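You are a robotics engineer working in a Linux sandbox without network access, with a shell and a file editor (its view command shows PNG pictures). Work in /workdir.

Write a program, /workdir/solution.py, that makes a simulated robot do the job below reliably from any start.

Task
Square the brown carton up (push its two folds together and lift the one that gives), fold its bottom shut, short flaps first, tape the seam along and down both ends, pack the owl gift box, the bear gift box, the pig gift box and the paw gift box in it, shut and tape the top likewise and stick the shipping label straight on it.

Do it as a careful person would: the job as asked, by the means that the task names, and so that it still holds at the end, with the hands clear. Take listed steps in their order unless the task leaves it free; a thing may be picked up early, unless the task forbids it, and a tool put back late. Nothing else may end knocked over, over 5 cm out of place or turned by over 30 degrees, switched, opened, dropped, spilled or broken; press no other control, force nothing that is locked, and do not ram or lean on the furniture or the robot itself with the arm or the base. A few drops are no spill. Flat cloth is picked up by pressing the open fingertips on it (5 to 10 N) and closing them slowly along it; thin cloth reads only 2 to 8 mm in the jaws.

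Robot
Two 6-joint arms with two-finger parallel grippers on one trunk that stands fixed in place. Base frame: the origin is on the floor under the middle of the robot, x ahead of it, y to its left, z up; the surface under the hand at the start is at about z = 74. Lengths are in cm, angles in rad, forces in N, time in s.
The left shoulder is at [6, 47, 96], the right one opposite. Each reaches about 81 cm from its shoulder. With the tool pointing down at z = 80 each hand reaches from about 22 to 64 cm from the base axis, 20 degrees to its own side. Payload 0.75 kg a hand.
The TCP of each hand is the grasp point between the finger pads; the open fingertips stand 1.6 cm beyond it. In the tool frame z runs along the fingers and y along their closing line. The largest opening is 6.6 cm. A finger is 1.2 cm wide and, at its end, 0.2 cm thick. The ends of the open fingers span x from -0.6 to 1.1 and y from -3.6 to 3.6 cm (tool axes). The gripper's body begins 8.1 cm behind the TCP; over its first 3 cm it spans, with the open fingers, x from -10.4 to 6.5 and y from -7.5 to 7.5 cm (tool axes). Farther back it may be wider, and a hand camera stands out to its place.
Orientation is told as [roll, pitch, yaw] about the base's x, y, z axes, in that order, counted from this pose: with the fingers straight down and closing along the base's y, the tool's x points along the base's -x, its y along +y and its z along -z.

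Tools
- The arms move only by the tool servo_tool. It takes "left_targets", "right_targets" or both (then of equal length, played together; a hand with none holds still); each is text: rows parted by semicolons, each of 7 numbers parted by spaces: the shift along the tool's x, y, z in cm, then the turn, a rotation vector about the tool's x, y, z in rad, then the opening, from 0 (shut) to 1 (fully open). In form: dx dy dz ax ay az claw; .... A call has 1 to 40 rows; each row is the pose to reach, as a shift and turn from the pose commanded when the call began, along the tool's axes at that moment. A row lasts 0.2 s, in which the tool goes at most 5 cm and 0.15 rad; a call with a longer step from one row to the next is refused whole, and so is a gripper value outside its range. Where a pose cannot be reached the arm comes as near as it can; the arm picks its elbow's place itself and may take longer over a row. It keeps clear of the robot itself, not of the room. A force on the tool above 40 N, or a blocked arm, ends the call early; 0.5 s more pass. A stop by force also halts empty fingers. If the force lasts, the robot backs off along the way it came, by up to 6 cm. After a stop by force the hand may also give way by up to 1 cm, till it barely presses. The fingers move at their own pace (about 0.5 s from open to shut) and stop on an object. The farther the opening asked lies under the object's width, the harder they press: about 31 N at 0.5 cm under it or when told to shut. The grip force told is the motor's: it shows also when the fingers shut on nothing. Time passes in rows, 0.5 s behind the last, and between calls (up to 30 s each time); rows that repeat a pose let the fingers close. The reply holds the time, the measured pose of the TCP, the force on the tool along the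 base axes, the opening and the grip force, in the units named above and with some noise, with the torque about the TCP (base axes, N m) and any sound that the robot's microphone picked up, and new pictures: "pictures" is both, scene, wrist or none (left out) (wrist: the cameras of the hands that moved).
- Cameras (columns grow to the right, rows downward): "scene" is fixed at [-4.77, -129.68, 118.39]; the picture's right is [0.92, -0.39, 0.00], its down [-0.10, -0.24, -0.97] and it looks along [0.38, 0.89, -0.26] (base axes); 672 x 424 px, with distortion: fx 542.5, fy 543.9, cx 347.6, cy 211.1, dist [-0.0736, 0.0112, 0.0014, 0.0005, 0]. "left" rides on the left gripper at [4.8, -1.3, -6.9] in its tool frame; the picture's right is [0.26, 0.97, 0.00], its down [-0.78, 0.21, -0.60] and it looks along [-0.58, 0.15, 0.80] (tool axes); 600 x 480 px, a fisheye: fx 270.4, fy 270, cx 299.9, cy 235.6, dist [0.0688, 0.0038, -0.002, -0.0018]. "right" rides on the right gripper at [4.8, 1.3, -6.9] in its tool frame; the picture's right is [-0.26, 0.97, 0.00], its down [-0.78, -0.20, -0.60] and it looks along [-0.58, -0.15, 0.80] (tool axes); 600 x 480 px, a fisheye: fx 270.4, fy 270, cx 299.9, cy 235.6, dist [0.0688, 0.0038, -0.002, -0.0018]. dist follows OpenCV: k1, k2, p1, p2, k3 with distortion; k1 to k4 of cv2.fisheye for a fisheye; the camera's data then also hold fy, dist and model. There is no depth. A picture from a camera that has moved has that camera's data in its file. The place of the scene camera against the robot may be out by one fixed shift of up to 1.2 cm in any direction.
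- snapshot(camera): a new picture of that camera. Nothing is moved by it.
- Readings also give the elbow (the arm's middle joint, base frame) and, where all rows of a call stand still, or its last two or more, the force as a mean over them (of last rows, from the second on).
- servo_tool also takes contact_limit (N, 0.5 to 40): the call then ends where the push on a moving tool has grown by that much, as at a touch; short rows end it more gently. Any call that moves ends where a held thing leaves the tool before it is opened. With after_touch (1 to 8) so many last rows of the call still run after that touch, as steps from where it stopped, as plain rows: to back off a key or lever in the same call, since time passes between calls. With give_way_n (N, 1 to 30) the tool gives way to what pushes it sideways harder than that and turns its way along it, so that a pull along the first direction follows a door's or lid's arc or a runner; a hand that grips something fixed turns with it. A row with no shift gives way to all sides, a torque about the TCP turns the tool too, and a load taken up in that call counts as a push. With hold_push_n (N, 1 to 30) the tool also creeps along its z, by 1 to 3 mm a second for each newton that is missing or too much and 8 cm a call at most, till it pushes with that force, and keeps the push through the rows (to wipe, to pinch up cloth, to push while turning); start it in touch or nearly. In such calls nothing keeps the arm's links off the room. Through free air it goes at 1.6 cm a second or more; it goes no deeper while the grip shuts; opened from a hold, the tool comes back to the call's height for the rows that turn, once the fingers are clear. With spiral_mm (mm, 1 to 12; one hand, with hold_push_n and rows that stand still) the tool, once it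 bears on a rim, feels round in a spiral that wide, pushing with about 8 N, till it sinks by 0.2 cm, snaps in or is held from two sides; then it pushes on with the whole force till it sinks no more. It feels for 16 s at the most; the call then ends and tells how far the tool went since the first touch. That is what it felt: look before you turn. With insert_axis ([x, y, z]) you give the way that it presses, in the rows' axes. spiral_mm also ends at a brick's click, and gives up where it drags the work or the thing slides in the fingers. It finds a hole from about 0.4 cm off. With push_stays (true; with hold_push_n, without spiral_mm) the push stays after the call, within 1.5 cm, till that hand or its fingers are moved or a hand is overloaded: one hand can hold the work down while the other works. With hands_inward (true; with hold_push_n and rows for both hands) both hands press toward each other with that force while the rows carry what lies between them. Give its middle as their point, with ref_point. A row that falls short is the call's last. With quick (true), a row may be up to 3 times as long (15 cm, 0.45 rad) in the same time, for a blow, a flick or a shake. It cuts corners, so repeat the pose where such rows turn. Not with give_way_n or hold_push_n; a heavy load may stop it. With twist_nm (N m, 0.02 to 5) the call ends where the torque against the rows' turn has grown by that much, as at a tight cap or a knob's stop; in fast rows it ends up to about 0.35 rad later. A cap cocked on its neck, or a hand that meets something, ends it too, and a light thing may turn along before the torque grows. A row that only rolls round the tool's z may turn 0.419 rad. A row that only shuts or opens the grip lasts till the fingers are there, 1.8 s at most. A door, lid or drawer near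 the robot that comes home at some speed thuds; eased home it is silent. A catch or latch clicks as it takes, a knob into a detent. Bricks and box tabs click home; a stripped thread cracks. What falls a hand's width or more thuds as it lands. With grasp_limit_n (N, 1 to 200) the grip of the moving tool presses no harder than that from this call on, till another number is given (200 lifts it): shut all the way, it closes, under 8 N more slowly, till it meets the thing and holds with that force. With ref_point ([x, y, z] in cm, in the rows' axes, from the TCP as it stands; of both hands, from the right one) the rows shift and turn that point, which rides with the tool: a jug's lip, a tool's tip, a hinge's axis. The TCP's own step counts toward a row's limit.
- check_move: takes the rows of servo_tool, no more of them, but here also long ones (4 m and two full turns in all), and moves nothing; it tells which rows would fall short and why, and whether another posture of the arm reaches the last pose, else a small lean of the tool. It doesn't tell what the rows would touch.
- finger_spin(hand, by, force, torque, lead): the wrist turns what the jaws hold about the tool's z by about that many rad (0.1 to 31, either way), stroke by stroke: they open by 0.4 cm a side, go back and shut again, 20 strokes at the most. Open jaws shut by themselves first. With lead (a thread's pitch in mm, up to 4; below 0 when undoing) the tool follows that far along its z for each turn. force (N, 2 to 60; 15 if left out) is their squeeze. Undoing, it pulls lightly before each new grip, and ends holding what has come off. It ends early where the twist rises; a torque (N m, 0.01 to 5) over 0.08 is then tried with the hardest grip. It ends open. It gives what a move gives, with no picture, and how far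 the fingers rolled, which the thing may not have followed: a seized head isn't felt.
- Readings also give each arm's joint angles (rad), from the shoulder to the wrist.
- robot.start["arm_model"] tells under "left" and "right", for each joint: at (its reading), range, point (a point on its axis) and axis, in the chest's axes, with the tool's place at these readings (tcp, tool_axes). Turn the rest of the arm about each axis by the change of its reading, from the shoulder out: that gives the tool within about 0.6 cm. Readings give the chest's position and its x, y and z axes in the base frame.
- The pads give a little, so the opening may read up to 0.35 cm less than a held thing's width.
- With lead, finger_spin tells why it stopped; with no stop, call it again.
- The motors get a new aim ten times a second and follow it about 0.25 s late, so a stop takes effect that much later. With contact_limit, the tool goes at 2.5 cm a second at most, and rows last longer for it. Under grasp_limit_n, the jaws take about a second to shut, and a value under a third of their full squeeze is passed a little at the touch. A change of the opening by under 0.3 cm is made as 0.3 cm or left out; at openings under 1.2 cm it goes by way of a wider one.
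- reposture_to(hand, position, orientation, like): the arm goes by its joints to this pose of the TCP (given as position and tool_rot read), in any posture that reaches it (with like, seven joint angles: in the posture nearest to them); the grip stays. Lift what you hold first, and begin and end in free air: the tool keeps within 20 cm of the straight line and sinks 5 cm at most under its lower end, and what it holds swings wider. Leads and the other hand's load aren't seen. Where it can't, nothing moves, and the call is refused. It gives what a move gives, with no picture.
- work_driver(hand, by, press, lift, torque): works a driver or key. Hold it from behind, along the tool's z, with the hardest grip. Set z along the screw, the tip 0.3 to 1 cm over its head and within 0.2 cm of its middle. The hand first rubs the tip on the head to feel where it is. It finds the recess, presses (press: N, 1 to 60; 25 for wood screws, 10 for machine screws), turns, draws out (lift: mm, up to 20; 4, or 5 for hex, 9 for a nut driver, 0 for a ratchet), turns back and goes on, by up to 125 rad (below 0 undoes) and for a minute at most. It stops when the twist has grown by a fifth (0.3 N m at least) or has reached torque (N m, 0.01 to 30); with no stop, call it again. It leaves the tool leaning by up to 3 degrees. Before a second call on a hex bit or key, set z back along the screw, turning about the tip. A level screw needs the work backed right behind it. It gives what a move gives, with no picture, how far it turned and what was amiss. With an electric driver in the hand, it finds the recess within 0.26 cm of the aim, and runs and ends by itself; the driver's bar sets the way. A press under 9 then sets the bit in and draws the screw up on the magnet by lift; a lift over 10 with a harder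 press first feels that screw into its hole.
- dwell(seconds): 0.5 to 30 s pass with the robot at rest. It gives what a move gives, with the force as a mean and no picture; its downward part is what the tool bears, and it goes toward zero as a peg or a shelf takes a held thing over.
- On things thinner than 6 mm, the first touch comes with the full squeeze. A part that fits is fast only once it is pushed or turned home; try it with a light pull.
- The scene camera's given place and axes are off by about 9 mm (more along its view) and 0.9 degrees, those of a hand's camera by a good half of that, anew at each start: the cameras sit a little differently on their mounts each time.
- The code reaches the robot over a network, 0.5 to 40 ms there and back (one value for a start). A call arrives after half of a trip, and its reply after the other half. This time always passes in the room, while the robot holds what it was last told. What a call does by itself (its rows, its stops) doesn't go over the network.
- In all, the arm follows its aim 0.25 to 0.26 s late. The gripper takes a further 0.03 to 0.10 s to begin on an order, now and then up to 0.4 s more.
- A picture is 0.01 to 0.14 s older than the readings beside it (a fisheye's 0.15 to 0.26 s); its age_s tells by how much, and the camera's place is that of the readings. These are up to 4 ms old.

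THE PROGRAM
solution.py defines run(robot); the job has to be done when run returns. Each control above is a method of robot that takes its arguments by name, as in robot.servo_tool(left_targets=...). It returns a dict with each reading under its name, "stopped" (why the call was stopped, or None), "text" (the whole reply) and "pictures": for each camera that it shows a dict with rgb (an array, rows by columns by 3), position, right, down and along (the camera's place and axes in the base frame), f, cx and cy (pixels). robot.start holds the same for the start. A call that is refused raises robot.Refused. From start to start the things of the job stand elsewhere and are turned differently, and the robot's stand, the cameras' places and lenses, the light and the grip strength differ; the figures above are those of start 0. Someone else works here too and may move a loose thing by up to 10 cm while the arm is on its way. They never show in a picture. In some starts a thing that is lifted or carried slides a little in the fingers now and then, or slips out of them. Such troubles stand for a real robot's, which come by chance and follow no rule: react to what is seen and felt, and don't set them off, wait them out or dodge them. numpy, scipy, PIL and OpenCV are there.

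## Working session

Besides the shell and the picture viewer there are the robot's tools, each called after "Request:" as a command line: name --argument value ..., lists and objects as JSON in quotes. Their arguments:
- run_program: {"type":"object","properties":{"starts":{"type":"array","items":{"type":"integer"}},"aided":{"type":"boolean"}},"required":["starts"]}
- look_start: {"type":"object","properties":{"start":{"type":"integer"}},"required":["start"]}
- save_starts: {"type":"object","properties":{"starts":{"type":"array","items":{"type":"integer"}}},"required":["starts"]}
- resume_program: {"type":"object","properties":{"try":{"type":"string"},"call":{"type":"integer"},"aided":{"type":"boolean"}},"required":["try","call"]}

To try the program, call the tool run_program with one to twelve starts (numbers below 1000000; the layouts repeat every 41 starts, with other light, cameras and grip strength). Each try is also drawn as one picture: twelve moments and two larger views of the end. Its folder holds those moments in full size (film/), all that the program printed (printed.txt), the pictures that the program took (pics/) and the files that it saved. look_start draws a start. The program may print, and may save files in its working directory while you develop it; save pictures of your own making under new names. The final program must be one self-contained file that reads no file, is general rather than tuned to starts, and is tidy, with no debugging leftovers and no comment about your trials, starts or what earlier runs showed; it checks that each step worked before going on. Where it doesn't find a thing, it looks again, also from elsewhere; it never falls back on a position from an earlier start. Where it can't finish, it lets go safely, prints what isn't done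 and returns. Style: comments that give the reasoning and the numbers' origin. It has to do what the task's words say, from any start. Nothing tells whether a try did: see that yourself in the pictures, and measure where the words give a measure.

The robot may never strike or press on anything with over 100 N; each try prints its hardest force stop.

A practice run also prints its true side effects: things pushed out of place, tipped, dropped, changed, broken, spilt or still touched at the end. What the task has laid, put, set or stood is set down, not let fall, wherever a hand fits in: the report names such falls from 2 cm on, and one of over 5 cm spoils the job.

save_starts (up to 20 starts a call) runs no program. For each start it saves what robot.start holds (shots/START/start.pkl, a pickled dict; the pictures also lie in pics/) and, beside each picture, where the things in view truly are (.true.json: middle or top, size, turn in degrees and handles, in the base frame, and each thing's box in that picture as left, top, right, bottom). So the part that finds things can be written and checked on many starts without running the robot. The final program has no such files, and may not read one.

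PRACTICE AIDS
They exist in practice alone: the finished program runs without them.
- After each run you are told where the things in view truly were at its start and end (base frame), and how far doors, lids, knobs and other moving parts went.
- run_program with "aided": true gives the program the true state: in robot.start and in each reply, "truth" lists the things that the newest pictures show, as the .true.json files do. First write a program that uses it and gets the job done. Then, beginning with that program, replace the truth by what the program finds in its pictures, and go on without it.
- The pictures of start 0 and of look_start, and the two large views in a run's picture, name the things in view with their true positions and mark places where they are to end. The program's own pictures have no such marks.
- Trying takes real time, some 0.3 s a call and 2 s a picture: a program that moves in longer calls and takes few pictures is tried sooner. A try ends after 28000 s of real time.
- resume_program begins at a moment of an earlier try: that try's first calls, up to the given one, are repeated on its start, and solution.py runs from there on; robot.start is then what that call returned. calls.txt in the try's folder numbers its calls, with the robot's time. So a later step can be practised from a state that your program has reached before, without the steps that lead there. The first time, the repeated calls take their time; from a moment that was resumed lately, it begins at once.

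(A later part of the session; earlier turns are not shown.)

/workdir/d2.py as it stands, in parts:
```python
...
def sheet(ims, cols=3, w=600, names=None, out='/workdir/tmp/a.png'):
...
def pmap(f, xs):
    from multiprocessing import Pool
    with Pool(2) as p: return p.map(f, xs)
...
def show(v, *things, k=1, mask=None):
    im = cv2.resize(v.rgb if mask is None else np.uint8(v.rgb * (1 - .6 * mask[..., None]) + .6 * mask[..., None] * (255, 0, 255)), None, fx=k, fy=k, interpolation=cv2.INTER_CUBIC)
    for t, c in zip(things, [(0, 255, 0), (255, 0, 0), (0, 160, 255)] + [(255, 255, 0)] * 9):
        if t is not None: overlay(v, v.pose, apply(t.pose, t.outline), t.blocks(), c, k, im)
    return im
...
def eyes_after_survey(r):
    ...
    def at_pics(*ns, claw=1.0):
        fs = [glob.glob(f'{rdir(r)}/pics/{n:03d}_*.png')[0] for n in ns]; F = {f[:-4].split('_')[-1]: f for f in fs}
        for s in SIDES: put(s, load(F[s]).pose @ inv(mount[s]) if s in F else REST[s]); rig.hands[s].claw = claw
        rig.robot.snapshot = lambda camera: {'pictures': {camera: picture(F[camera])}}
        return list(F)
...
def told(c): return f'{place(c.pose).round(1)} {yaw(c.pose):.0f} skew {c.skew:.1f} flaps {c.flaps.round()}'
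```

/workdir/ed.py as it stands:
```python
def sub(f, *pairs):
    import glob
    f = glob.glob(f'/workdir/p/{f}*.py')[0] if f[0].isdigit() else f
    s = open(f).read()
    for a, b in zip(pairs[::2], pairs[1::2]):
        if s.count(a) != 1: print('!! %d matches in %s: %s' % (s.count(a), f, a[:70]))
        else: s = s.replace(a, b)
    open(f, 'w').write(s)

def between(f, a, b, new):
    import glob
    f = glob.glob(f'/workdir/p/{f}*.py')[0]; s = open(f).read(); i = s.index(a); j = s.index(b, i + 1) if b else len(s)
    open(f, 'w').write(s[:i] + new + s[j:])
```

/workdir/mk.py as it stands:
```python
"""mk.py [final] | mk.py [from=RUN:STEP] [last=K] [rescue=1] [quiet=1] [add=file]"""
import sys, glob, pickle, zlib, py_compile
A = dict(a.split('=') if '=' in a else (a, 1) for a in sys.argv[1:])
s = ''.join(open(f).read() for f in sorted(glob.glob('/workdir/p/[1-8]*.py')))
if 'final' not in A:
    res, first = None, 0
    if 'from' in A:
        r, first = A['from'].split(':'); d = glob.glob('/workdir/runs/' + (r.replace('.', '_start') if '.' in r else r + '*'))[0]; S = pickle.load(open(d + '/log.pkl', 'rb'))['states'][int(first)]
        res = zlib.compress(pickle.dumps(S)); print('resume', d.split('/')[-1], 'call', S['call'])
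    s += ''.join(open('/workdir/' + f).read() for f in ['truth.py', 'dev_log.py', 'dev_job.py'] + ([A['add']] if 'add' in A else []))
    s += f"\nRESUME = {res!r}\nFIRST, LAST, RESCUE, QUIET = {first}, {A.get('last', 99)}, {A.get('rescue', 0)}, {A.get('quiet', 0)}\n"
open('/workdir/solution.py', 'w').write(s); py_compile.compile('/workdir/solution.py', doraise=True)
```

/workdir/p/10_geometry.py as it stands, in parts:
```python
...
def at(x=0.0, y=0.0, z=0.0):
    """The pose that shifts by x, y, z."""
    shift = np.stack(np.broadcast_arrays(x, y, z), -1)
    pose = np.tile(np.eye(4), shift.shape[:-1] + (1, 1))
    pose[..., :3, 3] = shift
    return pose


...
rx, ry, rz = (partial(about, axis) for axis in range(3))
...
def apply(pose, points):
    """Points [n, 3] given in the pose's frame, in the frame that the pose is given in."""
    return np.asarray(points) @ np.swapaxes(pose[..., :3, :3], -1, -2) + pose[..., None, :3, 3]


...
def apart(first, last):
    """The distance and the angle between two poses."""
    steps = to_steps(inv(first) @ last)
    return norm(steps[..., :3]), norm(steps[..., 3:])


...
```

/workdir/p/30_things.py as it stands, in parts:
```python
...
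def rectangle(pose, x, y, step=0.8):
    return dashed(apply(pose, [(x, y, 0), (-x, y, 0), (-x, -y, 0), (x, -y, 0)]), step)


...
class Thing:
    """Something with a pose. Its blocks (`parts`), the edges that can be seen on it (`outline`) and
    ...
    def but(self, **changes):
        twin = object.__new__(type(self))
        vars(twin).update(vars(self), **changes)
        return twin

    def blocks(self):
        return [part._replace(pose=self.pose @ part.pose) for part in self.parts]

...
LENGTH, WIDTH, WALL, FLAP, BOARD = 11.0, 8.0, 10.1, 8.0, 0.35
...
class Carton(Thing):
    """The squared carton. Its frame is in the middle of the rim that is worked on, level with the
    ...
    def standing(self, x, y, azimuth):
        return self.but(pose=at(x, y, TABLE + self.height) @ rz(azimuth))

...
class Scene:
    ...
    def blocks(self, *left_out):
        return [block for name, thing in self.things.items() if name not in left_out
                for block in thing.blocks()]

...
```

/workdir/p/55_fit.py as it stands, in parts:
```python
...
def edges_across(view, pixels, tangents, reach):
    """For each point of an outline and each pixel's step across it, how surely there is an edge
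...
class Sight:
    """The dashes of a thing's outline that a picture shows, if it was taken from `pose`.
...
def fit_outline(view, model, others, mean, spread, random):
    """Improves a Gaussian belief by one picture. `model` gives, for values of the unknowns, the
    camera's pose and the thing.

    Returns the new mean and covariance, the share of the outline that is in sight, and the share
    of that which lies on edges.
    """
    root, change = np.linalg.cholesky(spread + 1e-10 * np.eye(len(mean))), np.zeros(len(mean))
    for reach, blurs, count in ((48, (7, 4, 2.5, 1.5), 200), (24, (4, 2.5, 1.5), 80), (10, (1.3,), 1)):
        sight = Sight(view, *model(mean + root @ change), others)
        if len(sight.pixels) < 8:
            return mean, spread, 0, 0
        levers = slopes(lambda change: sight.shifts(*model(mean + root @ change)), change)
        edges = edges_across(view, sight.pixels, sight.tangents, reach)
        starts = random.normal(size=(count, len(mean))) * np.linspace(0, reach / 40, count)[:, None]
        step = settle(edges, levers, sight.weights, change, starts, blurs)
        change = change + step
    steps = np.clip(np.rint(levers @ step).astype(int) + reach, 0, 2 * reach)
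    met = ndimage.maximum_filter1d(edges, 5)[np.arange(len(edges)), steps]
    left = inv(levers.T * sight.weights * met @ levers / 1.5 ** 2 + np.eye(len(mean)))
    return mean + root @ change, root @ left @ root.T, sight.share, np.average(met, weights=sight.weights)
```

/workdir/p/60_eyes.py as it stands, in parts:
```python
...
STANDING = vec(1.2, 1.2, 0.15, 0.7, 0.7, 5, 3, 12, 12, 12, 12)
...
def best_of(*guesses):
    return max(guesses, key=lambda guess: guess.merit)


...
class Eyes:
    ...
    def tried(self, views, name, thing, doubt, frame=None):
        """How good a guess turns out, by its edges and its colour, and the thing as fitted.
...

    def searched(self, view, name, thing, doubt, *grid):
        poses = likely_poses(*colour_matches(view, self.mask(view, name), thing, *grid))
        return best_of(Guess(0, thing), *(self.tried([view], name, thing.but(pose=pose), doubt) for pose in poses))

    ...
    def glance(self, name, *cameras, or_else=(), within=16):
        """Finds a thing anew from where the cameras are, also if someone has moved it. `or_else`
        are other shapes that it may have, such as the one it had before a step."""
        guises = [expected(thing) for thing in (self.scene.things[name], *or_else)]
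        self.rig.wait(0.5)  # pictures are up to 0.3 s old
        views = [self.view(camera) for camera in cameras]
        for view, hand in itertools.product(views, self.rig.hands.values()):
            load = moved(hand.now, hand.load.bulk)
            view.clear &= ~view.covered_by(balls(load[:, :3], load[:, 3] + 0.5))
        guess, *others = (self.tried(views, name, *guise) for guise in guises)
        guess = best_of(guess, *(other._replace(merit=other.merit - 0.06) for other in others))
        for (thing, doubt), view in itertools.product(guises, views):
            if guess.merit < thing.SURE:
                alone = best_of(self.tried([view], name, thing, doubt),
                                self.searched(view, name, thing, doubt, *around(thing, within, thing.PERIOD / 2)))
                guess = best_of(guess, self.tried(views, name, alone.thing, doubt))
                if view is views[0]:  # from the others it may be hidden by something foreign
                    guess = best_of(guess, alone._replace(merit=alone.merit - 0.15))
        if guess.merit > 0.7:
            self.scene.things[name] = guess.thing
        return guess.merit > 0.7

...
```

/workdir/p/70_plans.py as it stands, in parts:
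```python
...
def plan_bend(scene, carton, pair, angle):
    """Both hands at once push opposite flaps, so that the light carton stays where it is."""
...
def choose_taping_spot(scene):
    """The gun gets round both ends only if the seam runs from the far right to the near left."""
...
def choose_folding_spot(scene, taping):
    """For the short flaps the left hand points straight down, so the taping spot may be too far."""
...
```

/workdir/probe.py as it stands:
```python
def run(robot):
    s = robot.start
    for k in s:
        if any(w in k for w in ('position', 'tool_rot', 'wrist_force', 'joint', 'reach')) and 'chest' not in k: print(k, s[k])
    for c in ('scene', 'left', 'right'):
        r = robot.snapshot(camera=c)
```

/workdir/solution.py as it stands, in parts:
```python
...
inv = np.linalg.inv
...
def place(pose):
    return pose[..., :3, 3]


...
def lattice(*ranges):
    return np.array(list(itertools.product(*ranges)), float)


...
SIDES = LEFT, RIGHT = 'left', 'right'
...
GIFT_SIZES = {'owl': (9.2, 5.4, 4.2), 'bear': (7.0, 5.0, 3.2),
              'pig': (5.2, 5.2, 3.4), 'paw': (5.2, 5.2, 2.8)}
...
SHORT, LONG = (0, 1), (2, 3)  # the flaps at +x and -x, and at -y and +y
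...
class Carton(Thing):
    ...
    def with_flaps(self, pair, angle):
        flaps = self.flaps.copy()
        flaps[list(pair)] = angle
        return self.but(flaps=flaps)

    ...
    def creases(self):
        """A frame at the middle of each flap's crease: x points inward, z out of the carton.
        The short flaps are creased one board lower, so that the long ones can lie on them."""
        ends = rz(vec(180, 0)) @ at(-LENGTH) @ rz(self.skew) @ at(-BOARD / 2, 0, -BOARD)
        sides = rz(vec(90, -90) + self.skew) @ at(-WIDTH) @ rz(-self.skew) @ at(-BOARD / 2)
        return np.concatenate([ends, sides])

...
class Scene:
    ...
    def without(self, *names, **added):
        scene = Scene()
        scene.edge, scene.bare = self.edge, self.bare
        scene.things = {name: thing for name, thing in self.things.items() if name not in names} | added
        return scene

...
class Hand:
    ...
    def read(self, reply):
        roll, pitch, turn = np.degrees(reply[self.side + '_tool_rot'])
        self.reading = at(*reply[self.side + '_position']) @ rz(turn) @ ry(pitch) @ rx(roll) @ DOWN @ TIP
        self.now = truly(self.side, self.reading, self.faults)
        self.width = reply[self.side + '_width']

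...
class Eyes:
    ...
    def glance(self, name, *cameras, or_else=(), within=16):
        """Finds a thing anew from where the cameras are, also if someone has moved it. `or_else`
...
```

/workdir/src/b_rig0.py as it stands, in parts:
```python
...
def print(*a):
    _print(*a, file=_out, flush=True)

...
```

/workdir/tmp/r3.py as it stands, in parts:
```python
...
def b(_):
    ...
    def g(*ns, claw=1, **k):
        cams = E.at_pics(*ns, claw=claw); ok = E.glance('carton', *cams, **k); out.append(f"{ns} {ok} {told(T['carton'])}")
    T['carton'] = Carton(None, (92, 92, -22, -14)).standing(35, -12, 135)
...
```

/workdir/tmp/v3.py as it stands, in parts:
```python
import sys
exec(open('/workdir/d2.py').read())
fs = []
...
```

View /workdir/tmp/a.png

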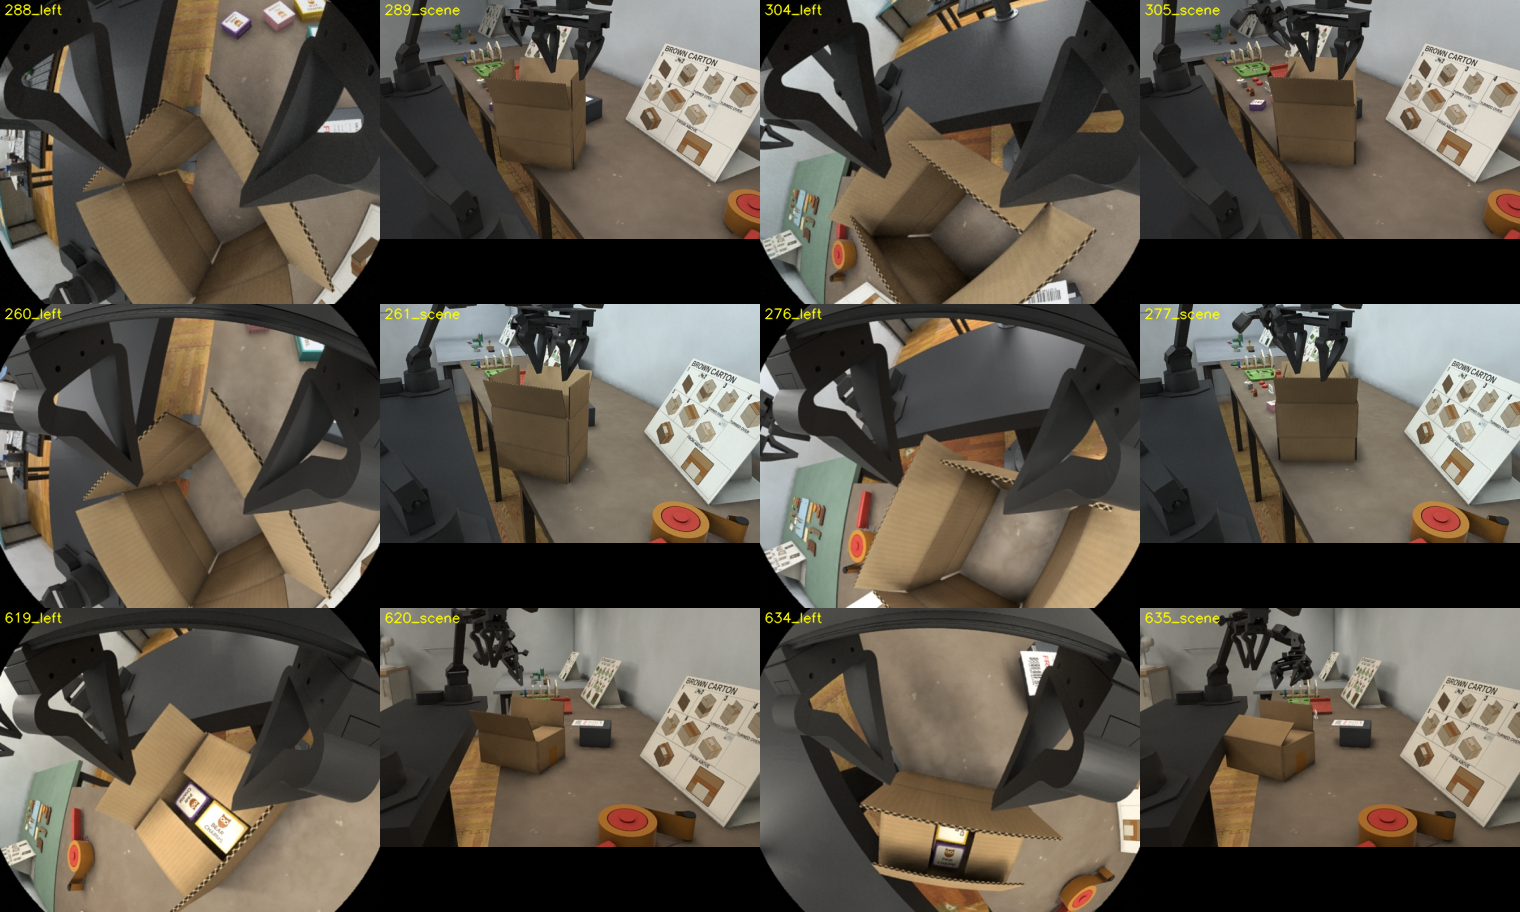

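```bash
cd /workdir && cp probe.py solution.py; cat > tmp/r4.py <<'EOF'
exec(open('/workdir/d2.py').read())
def f(a):
    r, n1, n2, n3 = a
    E = eyes_after_survey(r); T = E.scene.things; out = []
    clear = E.scene.without(*GIFT_SIZES); taping, _ = choose_taping_spot(clear); folding, _ = choose_folding_spot(clear, taping)
    out.append(f'{r} edge {E.scene.edge} taping {told(taping)} folding {told(folding)}')
    for g in GIFT_SIZES: del T[g]
    def g(*ns, claw=1, **k):
        cams = E.at_pics(*ns, claw=claw); ok = E.glance('carton', *cams, **k); out.append(f"{ns} {ok} {told(T['carton'])}")
    T['carton'] = folding.with_flaps(LONG, -20)
    g(n1, n1 + 1)
    for p in plan_bend(E.scene, T['carton'], SHORT, 145): out.append(f'{p.side} {p.room:.1f} {p.choice}'.replace('np.float64', ''))
    g(n2, n2 + 1, n2 + 2, claw=0); c = T['carton']
    for s in SIDES: out.append(f"{s} {[place(inv(c.pose @ c.creases[i]) @ E.rig.hands[s].now) for i in SHORT]} axes {(inv(c.pose) @ E.rig.hands[s].now)[:3, [0, 2]].T.ravel()}")
    g(n3, n3 + 1, or_else=[c.with_flaps(SHORT, angles) for angles in lattice(*[(-10, 20, 55)] * 2)])
    return '\n'.join(out)
print(*pmap(f, [((108, 111), 288, 294, 304), ((106, 68), 260, 266, 276)]), sep='\n')
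EOF
python3 tmp/r4.py; sed -n 455,533p p/70_plans.py; grep -n "WEIGHT" p/30*
```

```text
(108, 111) edge [-0.   28.32] taping [ 36.  -10.   92.1] 143 skew 0.0 flaps [0. 0. 0. 0.] folding [ 36.  -10.   92.1] 143 skew 0.0 flaps [0. 0. 0. 0.]
(288, 289) True [ 36.2 -10.4  92.3] 133 skew 3.8 flaps [  1.   1. -26. -17.]
left 0.3 namespace(lean=(8.0), tilt=(-15.0), roll=(-180.0), y=(-2.0), _why=<function ranked.<locals>.why at 0x7f3ff4df1e40>, _name='bend')
right 0.2 namespace(lean=(0.0), tilt=(0.0), roll=(135.0), y=(0.0), _why=<function ranked.<locals>.why at 0x7f3ff4db68e0>, _name='bend')
(294, 295, 296) True [ 36.5 -10.1  92.3] 133 skew 3.2 flaps [  2.  -1. -37. -20.]
left [array([-2.92, -2.31, 11.35]), array([25.24,  1.07, 11.35])] axes [-0.99 -0.02  0.14 -0.14  0.25 -0.96]
right [array([24.66, -2.02, 10.94]), array([-2.35,  0.77, 10.94])] axes [ 0.7  -0.71  0.01  0.01  0.   -1.  ]
(304, 305) True [ 40.8 -11.5  92.1] 139 skew 7.2 flaps [ 29.  33. -27. -17.]
(106, 68) edge [-0.   28.29] taping [ 36.  -10.   92.1] 143 skew 0.0 flaps [0. 0. 0. 0.] folding [ 36.  -10.   92.1] 143 skew 0.0 flaps [0. 0. 0. 0.]
(260, 261) True [ 36.7 -11.8  92.2] 132 skew 4.5 flaps [ -2.   0. -28. -17.]
left 0.2 namespace(lean=(8.0), tilt=(-15.0), roll=(-180.0), y=(-2.0), _why=<function ranked.<locals>.why at 0x7f3ff4db6200>, _name='bend')
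right 0.2 namespace(lean=(0.0), tilt=(0.0), roll=(135.0), y=(0.0), _why=<function ranked.<locals>.why at 0x7f3ff4b40540>, _name='bend')
(266, 267, 268) True [ 36.7 -11.8  92.2] 132 skew 4.7 flaps [  1.  -0. -30. -19.]
left [array([-2.72, -2.12, 11.11]), array([25.  ,  0.32, 11.11])] axes [-0.98 -0.11  0.14 -0.16  0.23 -0.96]
right [array([25.25, -1.69, 10.73]), array([-2.98, -0.11, 10.73])] axes [ 0.76 -0.65  0.    0.01  0.01 -1.  ]
(276, 277) True [42.9 -6.6 92.1] 156 skew 3.7 flaps [ 19.  20. -26. -21.]
# ---- Where each step is done

SHORT_FOLD, LONG_FOLD = 145, 90  # a crease that is held for 20 s keeps 0.6 of its bend
EASED, SPREAD = -20, -45  # flaps that stand so are out of a hand's way, or of a loaded one's
SPLAY, SPLAYED = {EASED: -35, SPREAD: -72}, (EASED, EASED, SPREAD, SPREAD)


def cheapest(candidates, planner):
    """Of (cost, value) pairs, the value for which the planner's plans add least, with these."""
    lowest, choice = np.inf, None
    for cost, value in sorted(candidates, key=lambda candidate: candidate[0]):
        plans, more = [], iter(planner(value))
        while cost < lowest - 0.3:
            plan = next(more, None)
            if plan is None:
                lowest, choice = cost, (value, plans)
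            else:
                plans.append(plan)
                cost += plan.cost
    expect(choice, 'there is no room for the carton on the table')
    return choice


def carton_spots(scene, carton, xs, ys, azimuths, inside):
    """Places where the carton stands clear, with its middle at least `inside` the table's edge."""
    for x, y, azimuth in lattice(xs, ys, azimuths):
        spot = carton.standing(x, y, azimuth)
        room = scene.gaps(moved(spot.pose, spot.bulk), scene.blocks('carton')).min()
        margin = scene.inside_edge(place(spot.pose)) - inside
        if room > 1 and margin > 0:
            yield max(4 - room, 0) ** 2 / 3 + max(4 - margin, 0) ** 2 / 8, spot


def spots_near(scene, carton, xs, ys, turns, bother):
    x, y, _ = place(carton.pose)
    for cost, spot in carton_spots(scene, carton, x + vec(*xs), y + vec(*ys), yaw(carton.pose) + vec(*turns), 7):
        yield cost + bother + apart(spot.pose, carton.pose)[0] / 8, spot


def taping_plans(scene, carton):
    holds = plan_hold(scene, carton)
    yield from holds
    for hang in (GUN_HANG - 5, GUN_STOP):
        yield plan_tape(scene, carton, gun_grip(hang), holds)


def upright_at(carton, flaps):
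    return Carton(None, flaps, floored=True).put_at(carton)


def choose_taping_spot(scene):
    """The gun gets round both ends only if the seam runs from the far right to the near left."""
    def plans(carton):
        yield from taping_plans(scene, upright_at(carton, SPLAYED))
        shut = carton.with_flaps(range(4), 90)
        x, y, _ = place(carton.pose)
        yield plan_turn_over(scene, shut, upright_at(carton, SPLAYED).standing(x, y + 6, 105))
        yield plan_steady(scene, shut)
        yield from taping_plans(scene, carton)
        for end in (carton.with_flaps(LONG, EASED), upright_at(carton, SPLAYED)):
            yield from plan_bend(scene, end.with_flaps(SHORT, 90), LONG, LONG_FOLD)

    spots = carton_spots(scene, Carton(None), range(32, 49, 2), range(-26, -3, 2), (127, 135, 143, 151), 7.5)
    return cheapest([(cost + (norm(place(spot.pose) - SHOULDER[RIGHT]) / 4 - 11.3) ** 2 / 4, spot)
                     for cost, spot in spots], plans)


def choose_folding_spot(scene, taping):
    """For the short flaps the left hand points straight down, so the taping spot may be too far."""
    def plans(carton):
        for end in (carton.with_flaps(LONG, EASED), upright_at(carton, SPLAYED)):
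            yield from plan_bend(scene, end, SHORT, SHORT_FOLD)
            if carton is not taping:
                yield plan_slide(scene, end.with_flaps(SHORT, 90), end.put_at(taping))
        yield from plan_bend(scene, carton, LONG, SPLAY[EASED])

    nearby = spots_near(scene, taping, range(-8, 5, 2), range(0, 15, 2), (0, -15, -30), 3)
    return cheapest([(0, taping), *nearby], plans)

65:    WEIGHT, BALANCE, CONTACT = 0.0, 0 * Z, 0 * Z  # where a held thing is heavy, or pushed with
131:    HEIGHT, WEIGHT, PERIOD, CLEAR, SURE = 2.9, 4.0, 360, 0.7, 1.1
```

Request:
resume_program --try "108_start111" --call 266

```text
start 111: the program ran to its end; ended at 591 s after 3 calls; force stops 1, the hardest at 42 N; side effects: pk carton left bottom is still touched; pk carton right bottom is still touched; picture: runs/112_start111/film.png
truly, at the start (base frame, cm): owl gift box middle [45.0, 12.1, 76.1], turned 97.0 degrees; brown carton inside top [46.3, -18.4, 82.3], turned -91.0 degrees; bear gift box middle [33.8, 18.9, 75.6], turned 46.0 degrees; pig gift box middle [44.3, -0.7, 75.7], turned -83.0 degrees; paw gift box middle [35.7, -1.0, 75.4], turned -113.0 degrees; shipping label middle [55.1, 4.2, 81.5], turned -76.0 degrees; brown carton front bottom flap middle [41.6, -18.3, 74.2], turned to 0.0 degrees (shut 90.0, open 0.0); brown carton left bottom flap middle [42.1, -15.3, 74.8], turned to 0.0 degrees (shut 90.0, open 0.0); brown carton back bottom flap middle [41.4, -34.3, 75.1], turned to 0.0 degrees (shut 90.0, open 0.0); brown carton right bottom flap middle [41.8, -37.3, 74.5], turned to -0.0 degrees (shut 90.0, open 0.0); brown carton left wall middle [50.8, -15.4, 74.8], turned to 2.0 degrees (shut 90.0, open 0.0); brown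 carton back wall middle [50.5, -34.4, 75.1], turned to 178.0 degrees (shut 90.0, open 0.0); brown carton right wall middle [50.5, -37.5, 74.5], turned to 2.0 degrees (shut 90.0, open 0.0); brown carton left top flap middle [59.6, -15.5, 74.8], turned to 0.0 degrees (shut 90.0, open 0.0); brown carton front top flap middle [59.9, -18.6, 74.2], turned to 0.0 degrees (shut 90.0, open 0.0); brown carton back top flap middle [59.7, -34.5, 75.1], turned to 0.0 degrees (shut 90.0, open 0.0)
truly, at the end (base frame, cm): brown carton middle [43.8, -2.7, 87.1], turned 135.0 degrees; brown carton inside top [38.0, -8.5, 91.6], turned 135.0 degrees; pig gift box middle [44.3, 32.5, 75.7], turned -140.0 degrees; paw gift box middle [34.2, 30.1, 75.4], turned -129.0 degrees; brown carton left bottom flap middle [44.3, -15.6, 93.5], turned to 65.2 degrees (shut 90.0, open 0.0); brown carton right bottom flap middle [34.2, -3.4, 94.5], turned to 49.1 degrees (shut 90.0, open 0.0); brown carton back bottom flap middle [33.9, -17.9, 95.9], turned to -26.4 degrees (shut 90.0, open 0.0); brown carton right wall middle [31.5, -1.8, 87.1], turned to 103.6 degrees (shut 90.0, open 0.0); brown carton left wall middle [47.4, -17.6, 87.1], turned to 103.5 degrees (shut 90.0, open 0.0); brown carton back wall middle [35.2, -16.6, 87.1], turned to 76.4 degrees (shut 90.0, open 0.0); brown carton front bottom flap middle [45.0, -1.4, 95.8], turned to -25.6 degrees (shut 90.0, open 0.0); brown carton right top flap middle [31.5, -1.8, 78.4], turned to -1.3 degrees (shut 90.0, open 0.0); brown carton left top flap middle [47.4, -17.6, 78.4], turned to -0.0 degrees (shut 90.0, open 0.0); brown carton back top flap middle [35.0, -16.8, 78.0], turned to -3.2 degrees (shut 90.0, open 0.0); brown carton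 front top flap middle [43.4, -3.1, 78.0], turned to 8.1 degrees (shut 90.0, open 0.0); label feeder middle [57.6, 4.8, 77.7], turned -76.0 degrees
truly, parts that move: brown carton front bottom flap turns from 90 (shut) to 0 (open) degrees: 0 at the start, -47.4 to 0.1 on the way, -25.6 at the end; brown carton left bottom flap turns from 90 (shut) to 0 (open) degrees: 0 at the start, 0 to 65.2 on the way, 65.2 at the end; brown carton back bottom flap turns from 90 (shut) to 0 (open) degrees: 0 at the start, -35.5 to 0 on the way, -26.4 at the end; brown carton right bottom flap turns from 90 (shut) to 0 (open) degrees: -0 at the start, -0 to 49.1 on the way, 49.1 at the end; brown carton left wall turns from 90 (shut) to 0 (open) degrees: 2 at the start, 2 to 135 on the way, 103.5 at the end; brown carton back wall turns from 90 (shut) to 0 (open) degrees: 178 at the start, 45 to 178 on the way, 76.4 at the end; brown carton right wall turns from 90 (shut) to 0 (open) degrees: 2 at the start, 2 to 135 on the way, 103.6 at the end; brown carton left top flap turns from 90 (shut) to 0 (open) degrees: 0 at the start, 0 to 0 on the way, -0 at the end
left_position [29.63, -7.44, 94.95]
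left_tool_rot [0.212, 0.216, 2.302]
left_wrist_force [-4.5, 6.0, 1.0]
left_joint angles [1.114, 0.712, 0.0, 0.887, 0.152, 1.281, -2.916]
right_position [42.63, -14.16, 96.39]
right_tool_rot [0.134, 0.019, -1.599]
right_wrist_force [-0.4, -2.1, 6.3]
right_joint angles [0.764, 0.41, 0.0, 1.326, -0.086, 1.299, 2.382]
left joints allow a turn about the tool's z of [0.0, -5.934]
right joints allow a turn about the tool's z of [0.524, -5.411]
```

```bash
cd /workdir && cp final_108.py solution.py; sed -n '/^def rectangle/,/^$/p' p/*.py; sed -n '/^def apply/,/^$/p;/^def options/,/^$/p;/^def chain/,/^$/p' p/*.py; sed -n '/^class Thing/,/^class Gift/p' p/30_things.py | head -60; grep -n "glance\|\.find\|\.tried" dev*.py mk.py dry.py | head -20
```

```text
def rectangle(pose, x, y, step=0.8):
    return dashed(apply(pose, [(x, y, 0), (-x, y, 0), (-x, -y, 0), (x, -y, 0)]), step)

def apply(pose, points):
    """Points [n, 3] given in the pose's frame, in the frame that the pose is given in."""
    return np.asarray(points) @ np.swapaxes(pose[..., :3, :3], -1, -2) + pose[..., None, :3, 3]

def options(**ranges):
    """Every combination of the values; each is a column, to broadcast against waypoints."""
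    return SimpleNamespace(**dict(zip(ranges, lattice(*ranges.values()).T[..., None])))

def chain(*paths):
    """Paths [option, waypoint] joined end to end."""
    count = max(len(path) for path in paths)
    return np.concatenate([np.broadcast_to(path, (count,) + path.shape[1:]) for path in paths], 1)

class Thing:
    """Something with a pose. Its blocks (`parts`), the edges that can be seen on it (`outline`) and
    the blocks that bear its colour (`painted`) are given in its own frame."""
    parts = ()
    painted = property(lambda self: self.parts)
    PERIOD = 180  # turned by so much, it looks the same
    CLEAR = 0.8  # about this share of its outline shows as edges in a picture
    SURE = 0.9  # a guess of this merit ends the search for it
    WEIGHT, BALANCE, CONTACT = 0.0, 0 * Z, 0 * Z  # where a held thing is heavy, or pushed with

    def __init__(self, pose):
        self.pose = pose

    @property
    def upright(self):
        return self.pose[2, 2] > 0.7

    @property
    def middle(self):
        return place(self.pose @ np.mean([part.pose for part in self.painted], 0))

    def but(self, **changes):
        twin = object.__new__(type(self))
        vars(twin).update(vars(self), **changes)
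        return twin

    def blocks(self):
        return [part._replace(pose=self.pose @ part.pose) for part in self.parts]

    def fallen(self):
        """The thing on the table under where it is, in each way that it can rest, the nearest first."""
        ground = at(*place(self.pose)[:2], TABLE) @ rz(yaw(self.pose))
        return [self.but(pose=ground @ rest)
                for rest in sorted(self.rests, key=lambda rest: -rest[2, :3] @ self.pose[2, :3])]

    def varied(self, change, frame):
        """The thing shifted and turned by six numbers, in the given frame."""
        return self.but(pose=frame @ from_steps(change[:6]) @ inv(frame) @ self.pose)


GIFT_SIZES = {'owl': (9.2, 5.4, 4.2), 'bear': (7.0, 5.0, 3.2),
              'pig': (5.2, 5.2, 3.4), 'paw': (5.2, 5.2, 2.8)}


class Gift(Thing):
dev_job.py:23:_view, _tried, _glance, _grip_on, _survey, _approach, _grip, _press = Eyes.view, Eyes.tried, Eyes.glance, Eyes.grip_on, Eyes.survey, Job.reach, Rig.grip, Rig.press
dev_job.py:27:    g = _tried(self, *a, **k); DEV.merits = getattr(DEV, 'merits', []) + [g.merit]; DEV.tried = (getattr(DEV, 'tried', []) + [g.thing])[-len(DEV.merits):]; return g
dev_job.py:33:def glance(self, name, *cameras, **k):
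dev_job.py:35:    ok = _glance(self, name, *cameras, **k); th = self.scene.things[name]
dev_job.py:36:    tr = record(self, 'glance', name, cameras, before, th, or_else=[freeze(x) for x in k.get('or_else', ())])
dev_job.py:39:        say('#%d' % (len(DEV.looks) - 1), 'BAD' if bad else 'see' if ok else 'MISS', name, ''.join(c[0] for c in cameras), max([m for m, t in zip(DEV.merits, DEV.tried) if t is th] or DEV.merits[:1]), *off(th, tr))
dev_job.py:68:Eyes.view, Eyes.tried, Eyes.glance, Eyes.grip_on, Eyes.survey, Job.reach, Rig.grip, Rig.press = view, tried, glance, grip_on, survey, approach, grip, press
dry.py:32:    job.eyes.survey = survey; job.eyes.glance = lambda *a, **k: True; job.eyes.grip_on = lambda side, *c, **k: job.rig.hands[side].load.grip; job.eyes.sees_paint = lambda *a: False; job.eyes.sees_tape = job.eyes.still_view = lambda *a: True
```

```bash
cd /workdir && cat > tmp/e.py <<'EOF'
from ed import *
between('55', "    steps = np.clip(np.rint(levers @ step).astype(int) + reach, 0, 2 * reach)\n    met =", None, '''    # The last step is exact, so that what no edge tells of stays just as it was believed.
    offsets = np.arange(-reach, reach + 1) - (levers @ step)[:, None]
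    edges *= np.abs(offsets) < 2.5
    met, shifts = edges.max(1), levers @ change + np.average(offsets, 1, edges + 1e-9)
    trust = levers.T * sight.weights * met / 1.5 ** 2
    left = root @ inv(trust @ levers + np.eye(len(mean)))
    return mean + left @ trust @ shifts, left @ root.T, sight.share, np.average(met, weights=sight.weights)


def swung(views, carton, others):
    """A flap that is far from where it should be hardly spoils the fit of a whole carton. So each
    is also tried by itself all round its crease, and put where its rim lies best on edges."""
    angles = np.arange(-140, 130, 2.5)
    for flap, half in enumerate(carton.HALVES):
        rim = rectangle(at(z=FLAP / 2) @ ry(-90), FLAP / 2, half - 0.25, 1.5)
        rim = rim[rim[..., 2].min(1) > 1]
        fan = Thing(carton.pose @ carton.creases[flap]).but(outline=apply(ry(angles), rim.reshape(-1, 3)))
        rest = others + [block for i, block in enumerate(carton.blocks()) if i != flap]
        alike = np.abs(angles - carton.flaps[flap]) < 12
        scores = 1.0 * alike
        for view in views:
            sight = Sight(view, view.pose, fan, rest)
            met = edges_across(view, sight.pixels, sight.tangents, 3)[:, 1:-1].max(1) if sight.seen.any() else 0
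            scores += np.bincount(np.flatnonzero(sight.seen) // len(rim), sight.weights * (met - 0.5), len(angles))
        if not alike[scores.argmax()]:
            carton = carton.with_flaps([flap], angles[scores.argmax()])
    return carton


''')
sub('60', '''    def searched(self, view,''', '''    def checked(self, views, name, thing, doubt):
        """Tries a guess, and for an open carton also what its flaps tell by themselves."""
        guess = self.tried(views, name, thing, doubt)
        other = swung(views, guess.thing, self.scene.blocks(name)) if doubt is STANDING else guess.thing
        return guess if other is guess.thing else best_of(guess, self.tried(views, name, other, doubt))

    def searched(self, view,''',
"guess, *others = (self.tried(views, name, *guise) for guise in guises)", "guess, *others = (self.checked(views, name, *guise) for guise in guises)",
"guess = best_of(guess, self.tried(views, name, alone.thing, doubt))", "guess = best_of(guess, self.checked(views, name, alone.thing, doubt))")
EOF
PYTHONPATH=. python3 tmp/e.py
cat > tmp/r5.py <<'EOF'
exec(open('/workdir/d2.py').read())
C = lambda x, y, a, s, *f, fl=False: Carton(None, f, fl, s).standing(x, y, a)
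cases = [((108, 101), (244, 245), C(37.3, -14.8, 114, 5, 0, 0, -29, -20)), ((108, 101), (284, 285), C(35.8, -10.8, 141, 1, 90, 94, -25, -21)),
 ((108, 101), (306, 307), C(40.8, -6.3, 140, -2, 90, 92, 50, -88)), ((108, 75), (330, 331), C(38.5, -8.7, 122, 1.5, 90, 93, 18, -12)), ((108, 75), (364, 365), C(36.8, -8.8, 126, -2, 90, 93, 50, -7)),
 ((108, 111), (304, 305), C(40.8, -11.5, 139, 7, 29, 33, -27, -17)), ((106, 68), (276, 277), C(42.9, -6.6, 156, 3.7, 19, 20, -26, -21)), ((108, 101), (294, 295, 296), C(35.9, -10.8, 141, 1, 92, 93, -26, -19))]
def f(a):
    r, ns, c = a
    E = eyes_after_survey(r); T = E.scene.things; out = f'{r} {ns} {c.flaps}: '
    for g in GIFT_SIZES: del T[g]
    t = time.time()
    for guess in (c, c.with_flaps(LONG, 53), c.with_flaps(LONG, -45), c.with_flaps(SHORT, 90 * (c.flaps[0] < 45)), c.with_flaps(LONG, 53).but(pose=at(3, -3) @ c.pose @ rz(15))):
        T['carton'] = guess; ok = E.glance('carton', *E.at_pics(*ns, claw=len(ns) < 3)); n = T['carton']
        out += f" {'' if ok else 'MISS'}{apart(n.pose, c.pose)[0]:.1f}{(n.flaps - c.flaps).round().astype(int).tolist()}"
    return out + f' {(time.time() - t) / 5:.1f}s'
print(*pmap(f, cases), sep='\n')
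EOF
export OMP_NUM_THREADS=1 OPENBLAS_NUM_THREADS=1; python3 tmp/r5.py
```

```text
(108, 101) (244, 245) [  0.   0. -29. -20.]:  0.1[0, -1, 0, 1] 0.1[1, -1, 1, -1] 0.1[3, -1, 0, 1] 0.1[1, -1, 1, -1] 0.1[1, -2, 1, -1] 1.3s
(108, 101) (284, 285) [ 90.  94. -25. -21.]:  0.1[-1, 2, 0, 1] 0.0[-2, 1, 0, 0] 0.1[-1, 2, 0, 0] 0.1[-2, 2, 0, 0] 0.1[-2, 1, 144, 133] 1.3s
(108, 101) (306, 307) [ 90.  92.  50. -88.]:  0.2[2, 2, 4, 0] 0.2[2, 1, 4, 0] 0.2[2, 0, 4, 0] 0.2[2, 1, 4, 0] 0.2[2, 1, 4, 0] 2.4s
(108, 75) (330, 331) [ 90.  93.  18. -12.]:  0.2[-2, 0, 1, 0] 0.2[-2, 0, 1, -1] 0.2[-2, 0, 0, 0] 0.2[-73, 0, 1, 0] 0.2[-3, 0, 0, 0] 1.2s
(108, 75) (364, 365) [90. 93. 50. -7.]:  0.2[0, 3, -5, 0] 0.3[-5, 1, -5, 1] 0.3[-5, 1, -4, 1] 0.3[0, 2, -5, 1] 0.2[0, 31, -5, 0] 1.2s
(108, 111) (304, 305) [ 29.  33. -27. -17.]:  0.0[0, 0, -1, 0] 0.1[-1, 0, 0, -1] 0.1[0, -1, 0, -1] 0.0[0, -1, 1, -1] 0.1[-1, -1, 0, -1] 2.4s
(106, 68) (276, 277) [ 19.  20. -26. -21.]:  0.1[0, 1, -57, 0] 0.1[0, 1, -58, 0] 0.1[0, 1, -58, 0] 0.1[0, 65, 146, 1] 0.7[4, 1, 82, 1] 1.3s
(108, 101) (294, 295, 296) [ 92.  93. -26. -19.]:  0.1[8, 0, 0, 0] 0.1[8, 0, 0, 1] 0.1[15, 1, 0, 0] 0.1[8, 0, 0, 0] 0.1[9, 1, 0, 1] 3.0s
```

```bash
cd /workdir && cat > tmp/r6.py <<'EOF'
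exec(open('/workdir/tmp/r5.py').read().split('def f(a)')[0])
ims = []
for k, flap in ((6, 2), (3, 0), (4, 1)):
    r, ns, c = cases[k]; E = eyes_after_survey(r); T = E.scene.things
    for g in GIFT_SIZES: del T[g]
    V = [E.view(cam) for cam in E.at_pics(*ns)]; m, c = E.tried(V, 'carton', c, STANDING); s = swung(V, c, E.scene.blocks('carton')); m2, c2 = E.tried(V, 'carton', s, STANDING)
    print(r, m, c.flaps, m2, c2.flaps)
    angles = np.arange(-140, 130, 5.); half = c.HALVES[flap]
    rim = rectangle(at(z=FLAP / 2) @ ry(-90), FLAP / 2, half - 0.25, 1.5); rim = rim[rim[..., 2].min(1) > 1]
    fan = Thing(c.pose @ c.creases[flap]).but(outline=apply(ry(angles), rim.reshape(-1, 3))); rest = [b for i, b in enumerate(c.blocks()) if i != flap]
    for view in V:
        sight = Sight(view, view.pose, fan, rest); met = edges_across(view, sight.pixels, sight.tangents, 3)[:, 1:-1].max(1)
        sc = np.bincount(np.flatnonzero(sight.seen) // len(rim), sight.weights * (met - 0.5), len(angles))
        print(view.camera, ' '.join(f'{a:.0f}:{v:.1f}' for a, v in zip(angles, sc) if v > -0.3 and v != 0 or abs(a - c.flaps[flap]) < 8))
    if k == 6: ims += [show(v, c, c2) for v in V]
sheet(ims, 2, 620)
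EOF
python3 tmp/r6.py
```

```text
(106, 68) 1.0376103703435875 [ 20.75  20.1  -23.75 -20.94] 1.0457712337762497 [ 19.12  20.78 -83.03 -21.31]
left -120:-0.1 -115:-0.3 -110:-0.3 -105:0.3 -100:0.3 -95:0.4 -90:0.4 -85:-0.0 -60:-0.2 -55:-0.2 -50:-0.0 -45:-0.0 -40:-0.0 -35:-0.2 -30:-0.2 -25:-0.3 -20:-0.6 15:0.1 20:0.2 25:0.4
scene -85:1.1 -80:0.6 -45:-0.2 -40:-0.2 -35:-0.1 -30:0.3 -25:0.6 -20:0.5 -15:0.5 -10:0.0 -5:-0.0 0:-0.1 55:1.4
(108, 75) 1.0276612998034134 [ 87.98  92.88  18.55 -12.44] 1.0307649774576293 [ 85.49  92.83  18.33 -12.37]
left -80:-0.3 80:1.6 85:1.7 90:-0.4 95:-2.9
scene -140:-0.3 -100:0.2 -95:-0.1 -90:0.2 -50:-0.1 -45:0.4 -40:0.1 -30:0.3 -25:0.2 -10:-0.2 -5:-0.2 0:-0.2 15:-0.2 40:-0.2 50:0.1 55:0.1 60:-0.2 80:-0.3 85:0.1 90:0.5 95:0.0 100:-0.2 110:-0.1 120:-0.1
(108, 75) 1.0090058262505606 [90.01 95.75 45.36 -6.63] 1.003442213437698 [90.41 95.01 45.18 -6.78]
left -140:1.7 90:0.0 95:1.5 100:0.3 125:0.1
scene -60:0.1 65:-0.2 80:-0.2 85:0.5 90:1.1 95:-0.6 100:-1.1 120:1.0
```

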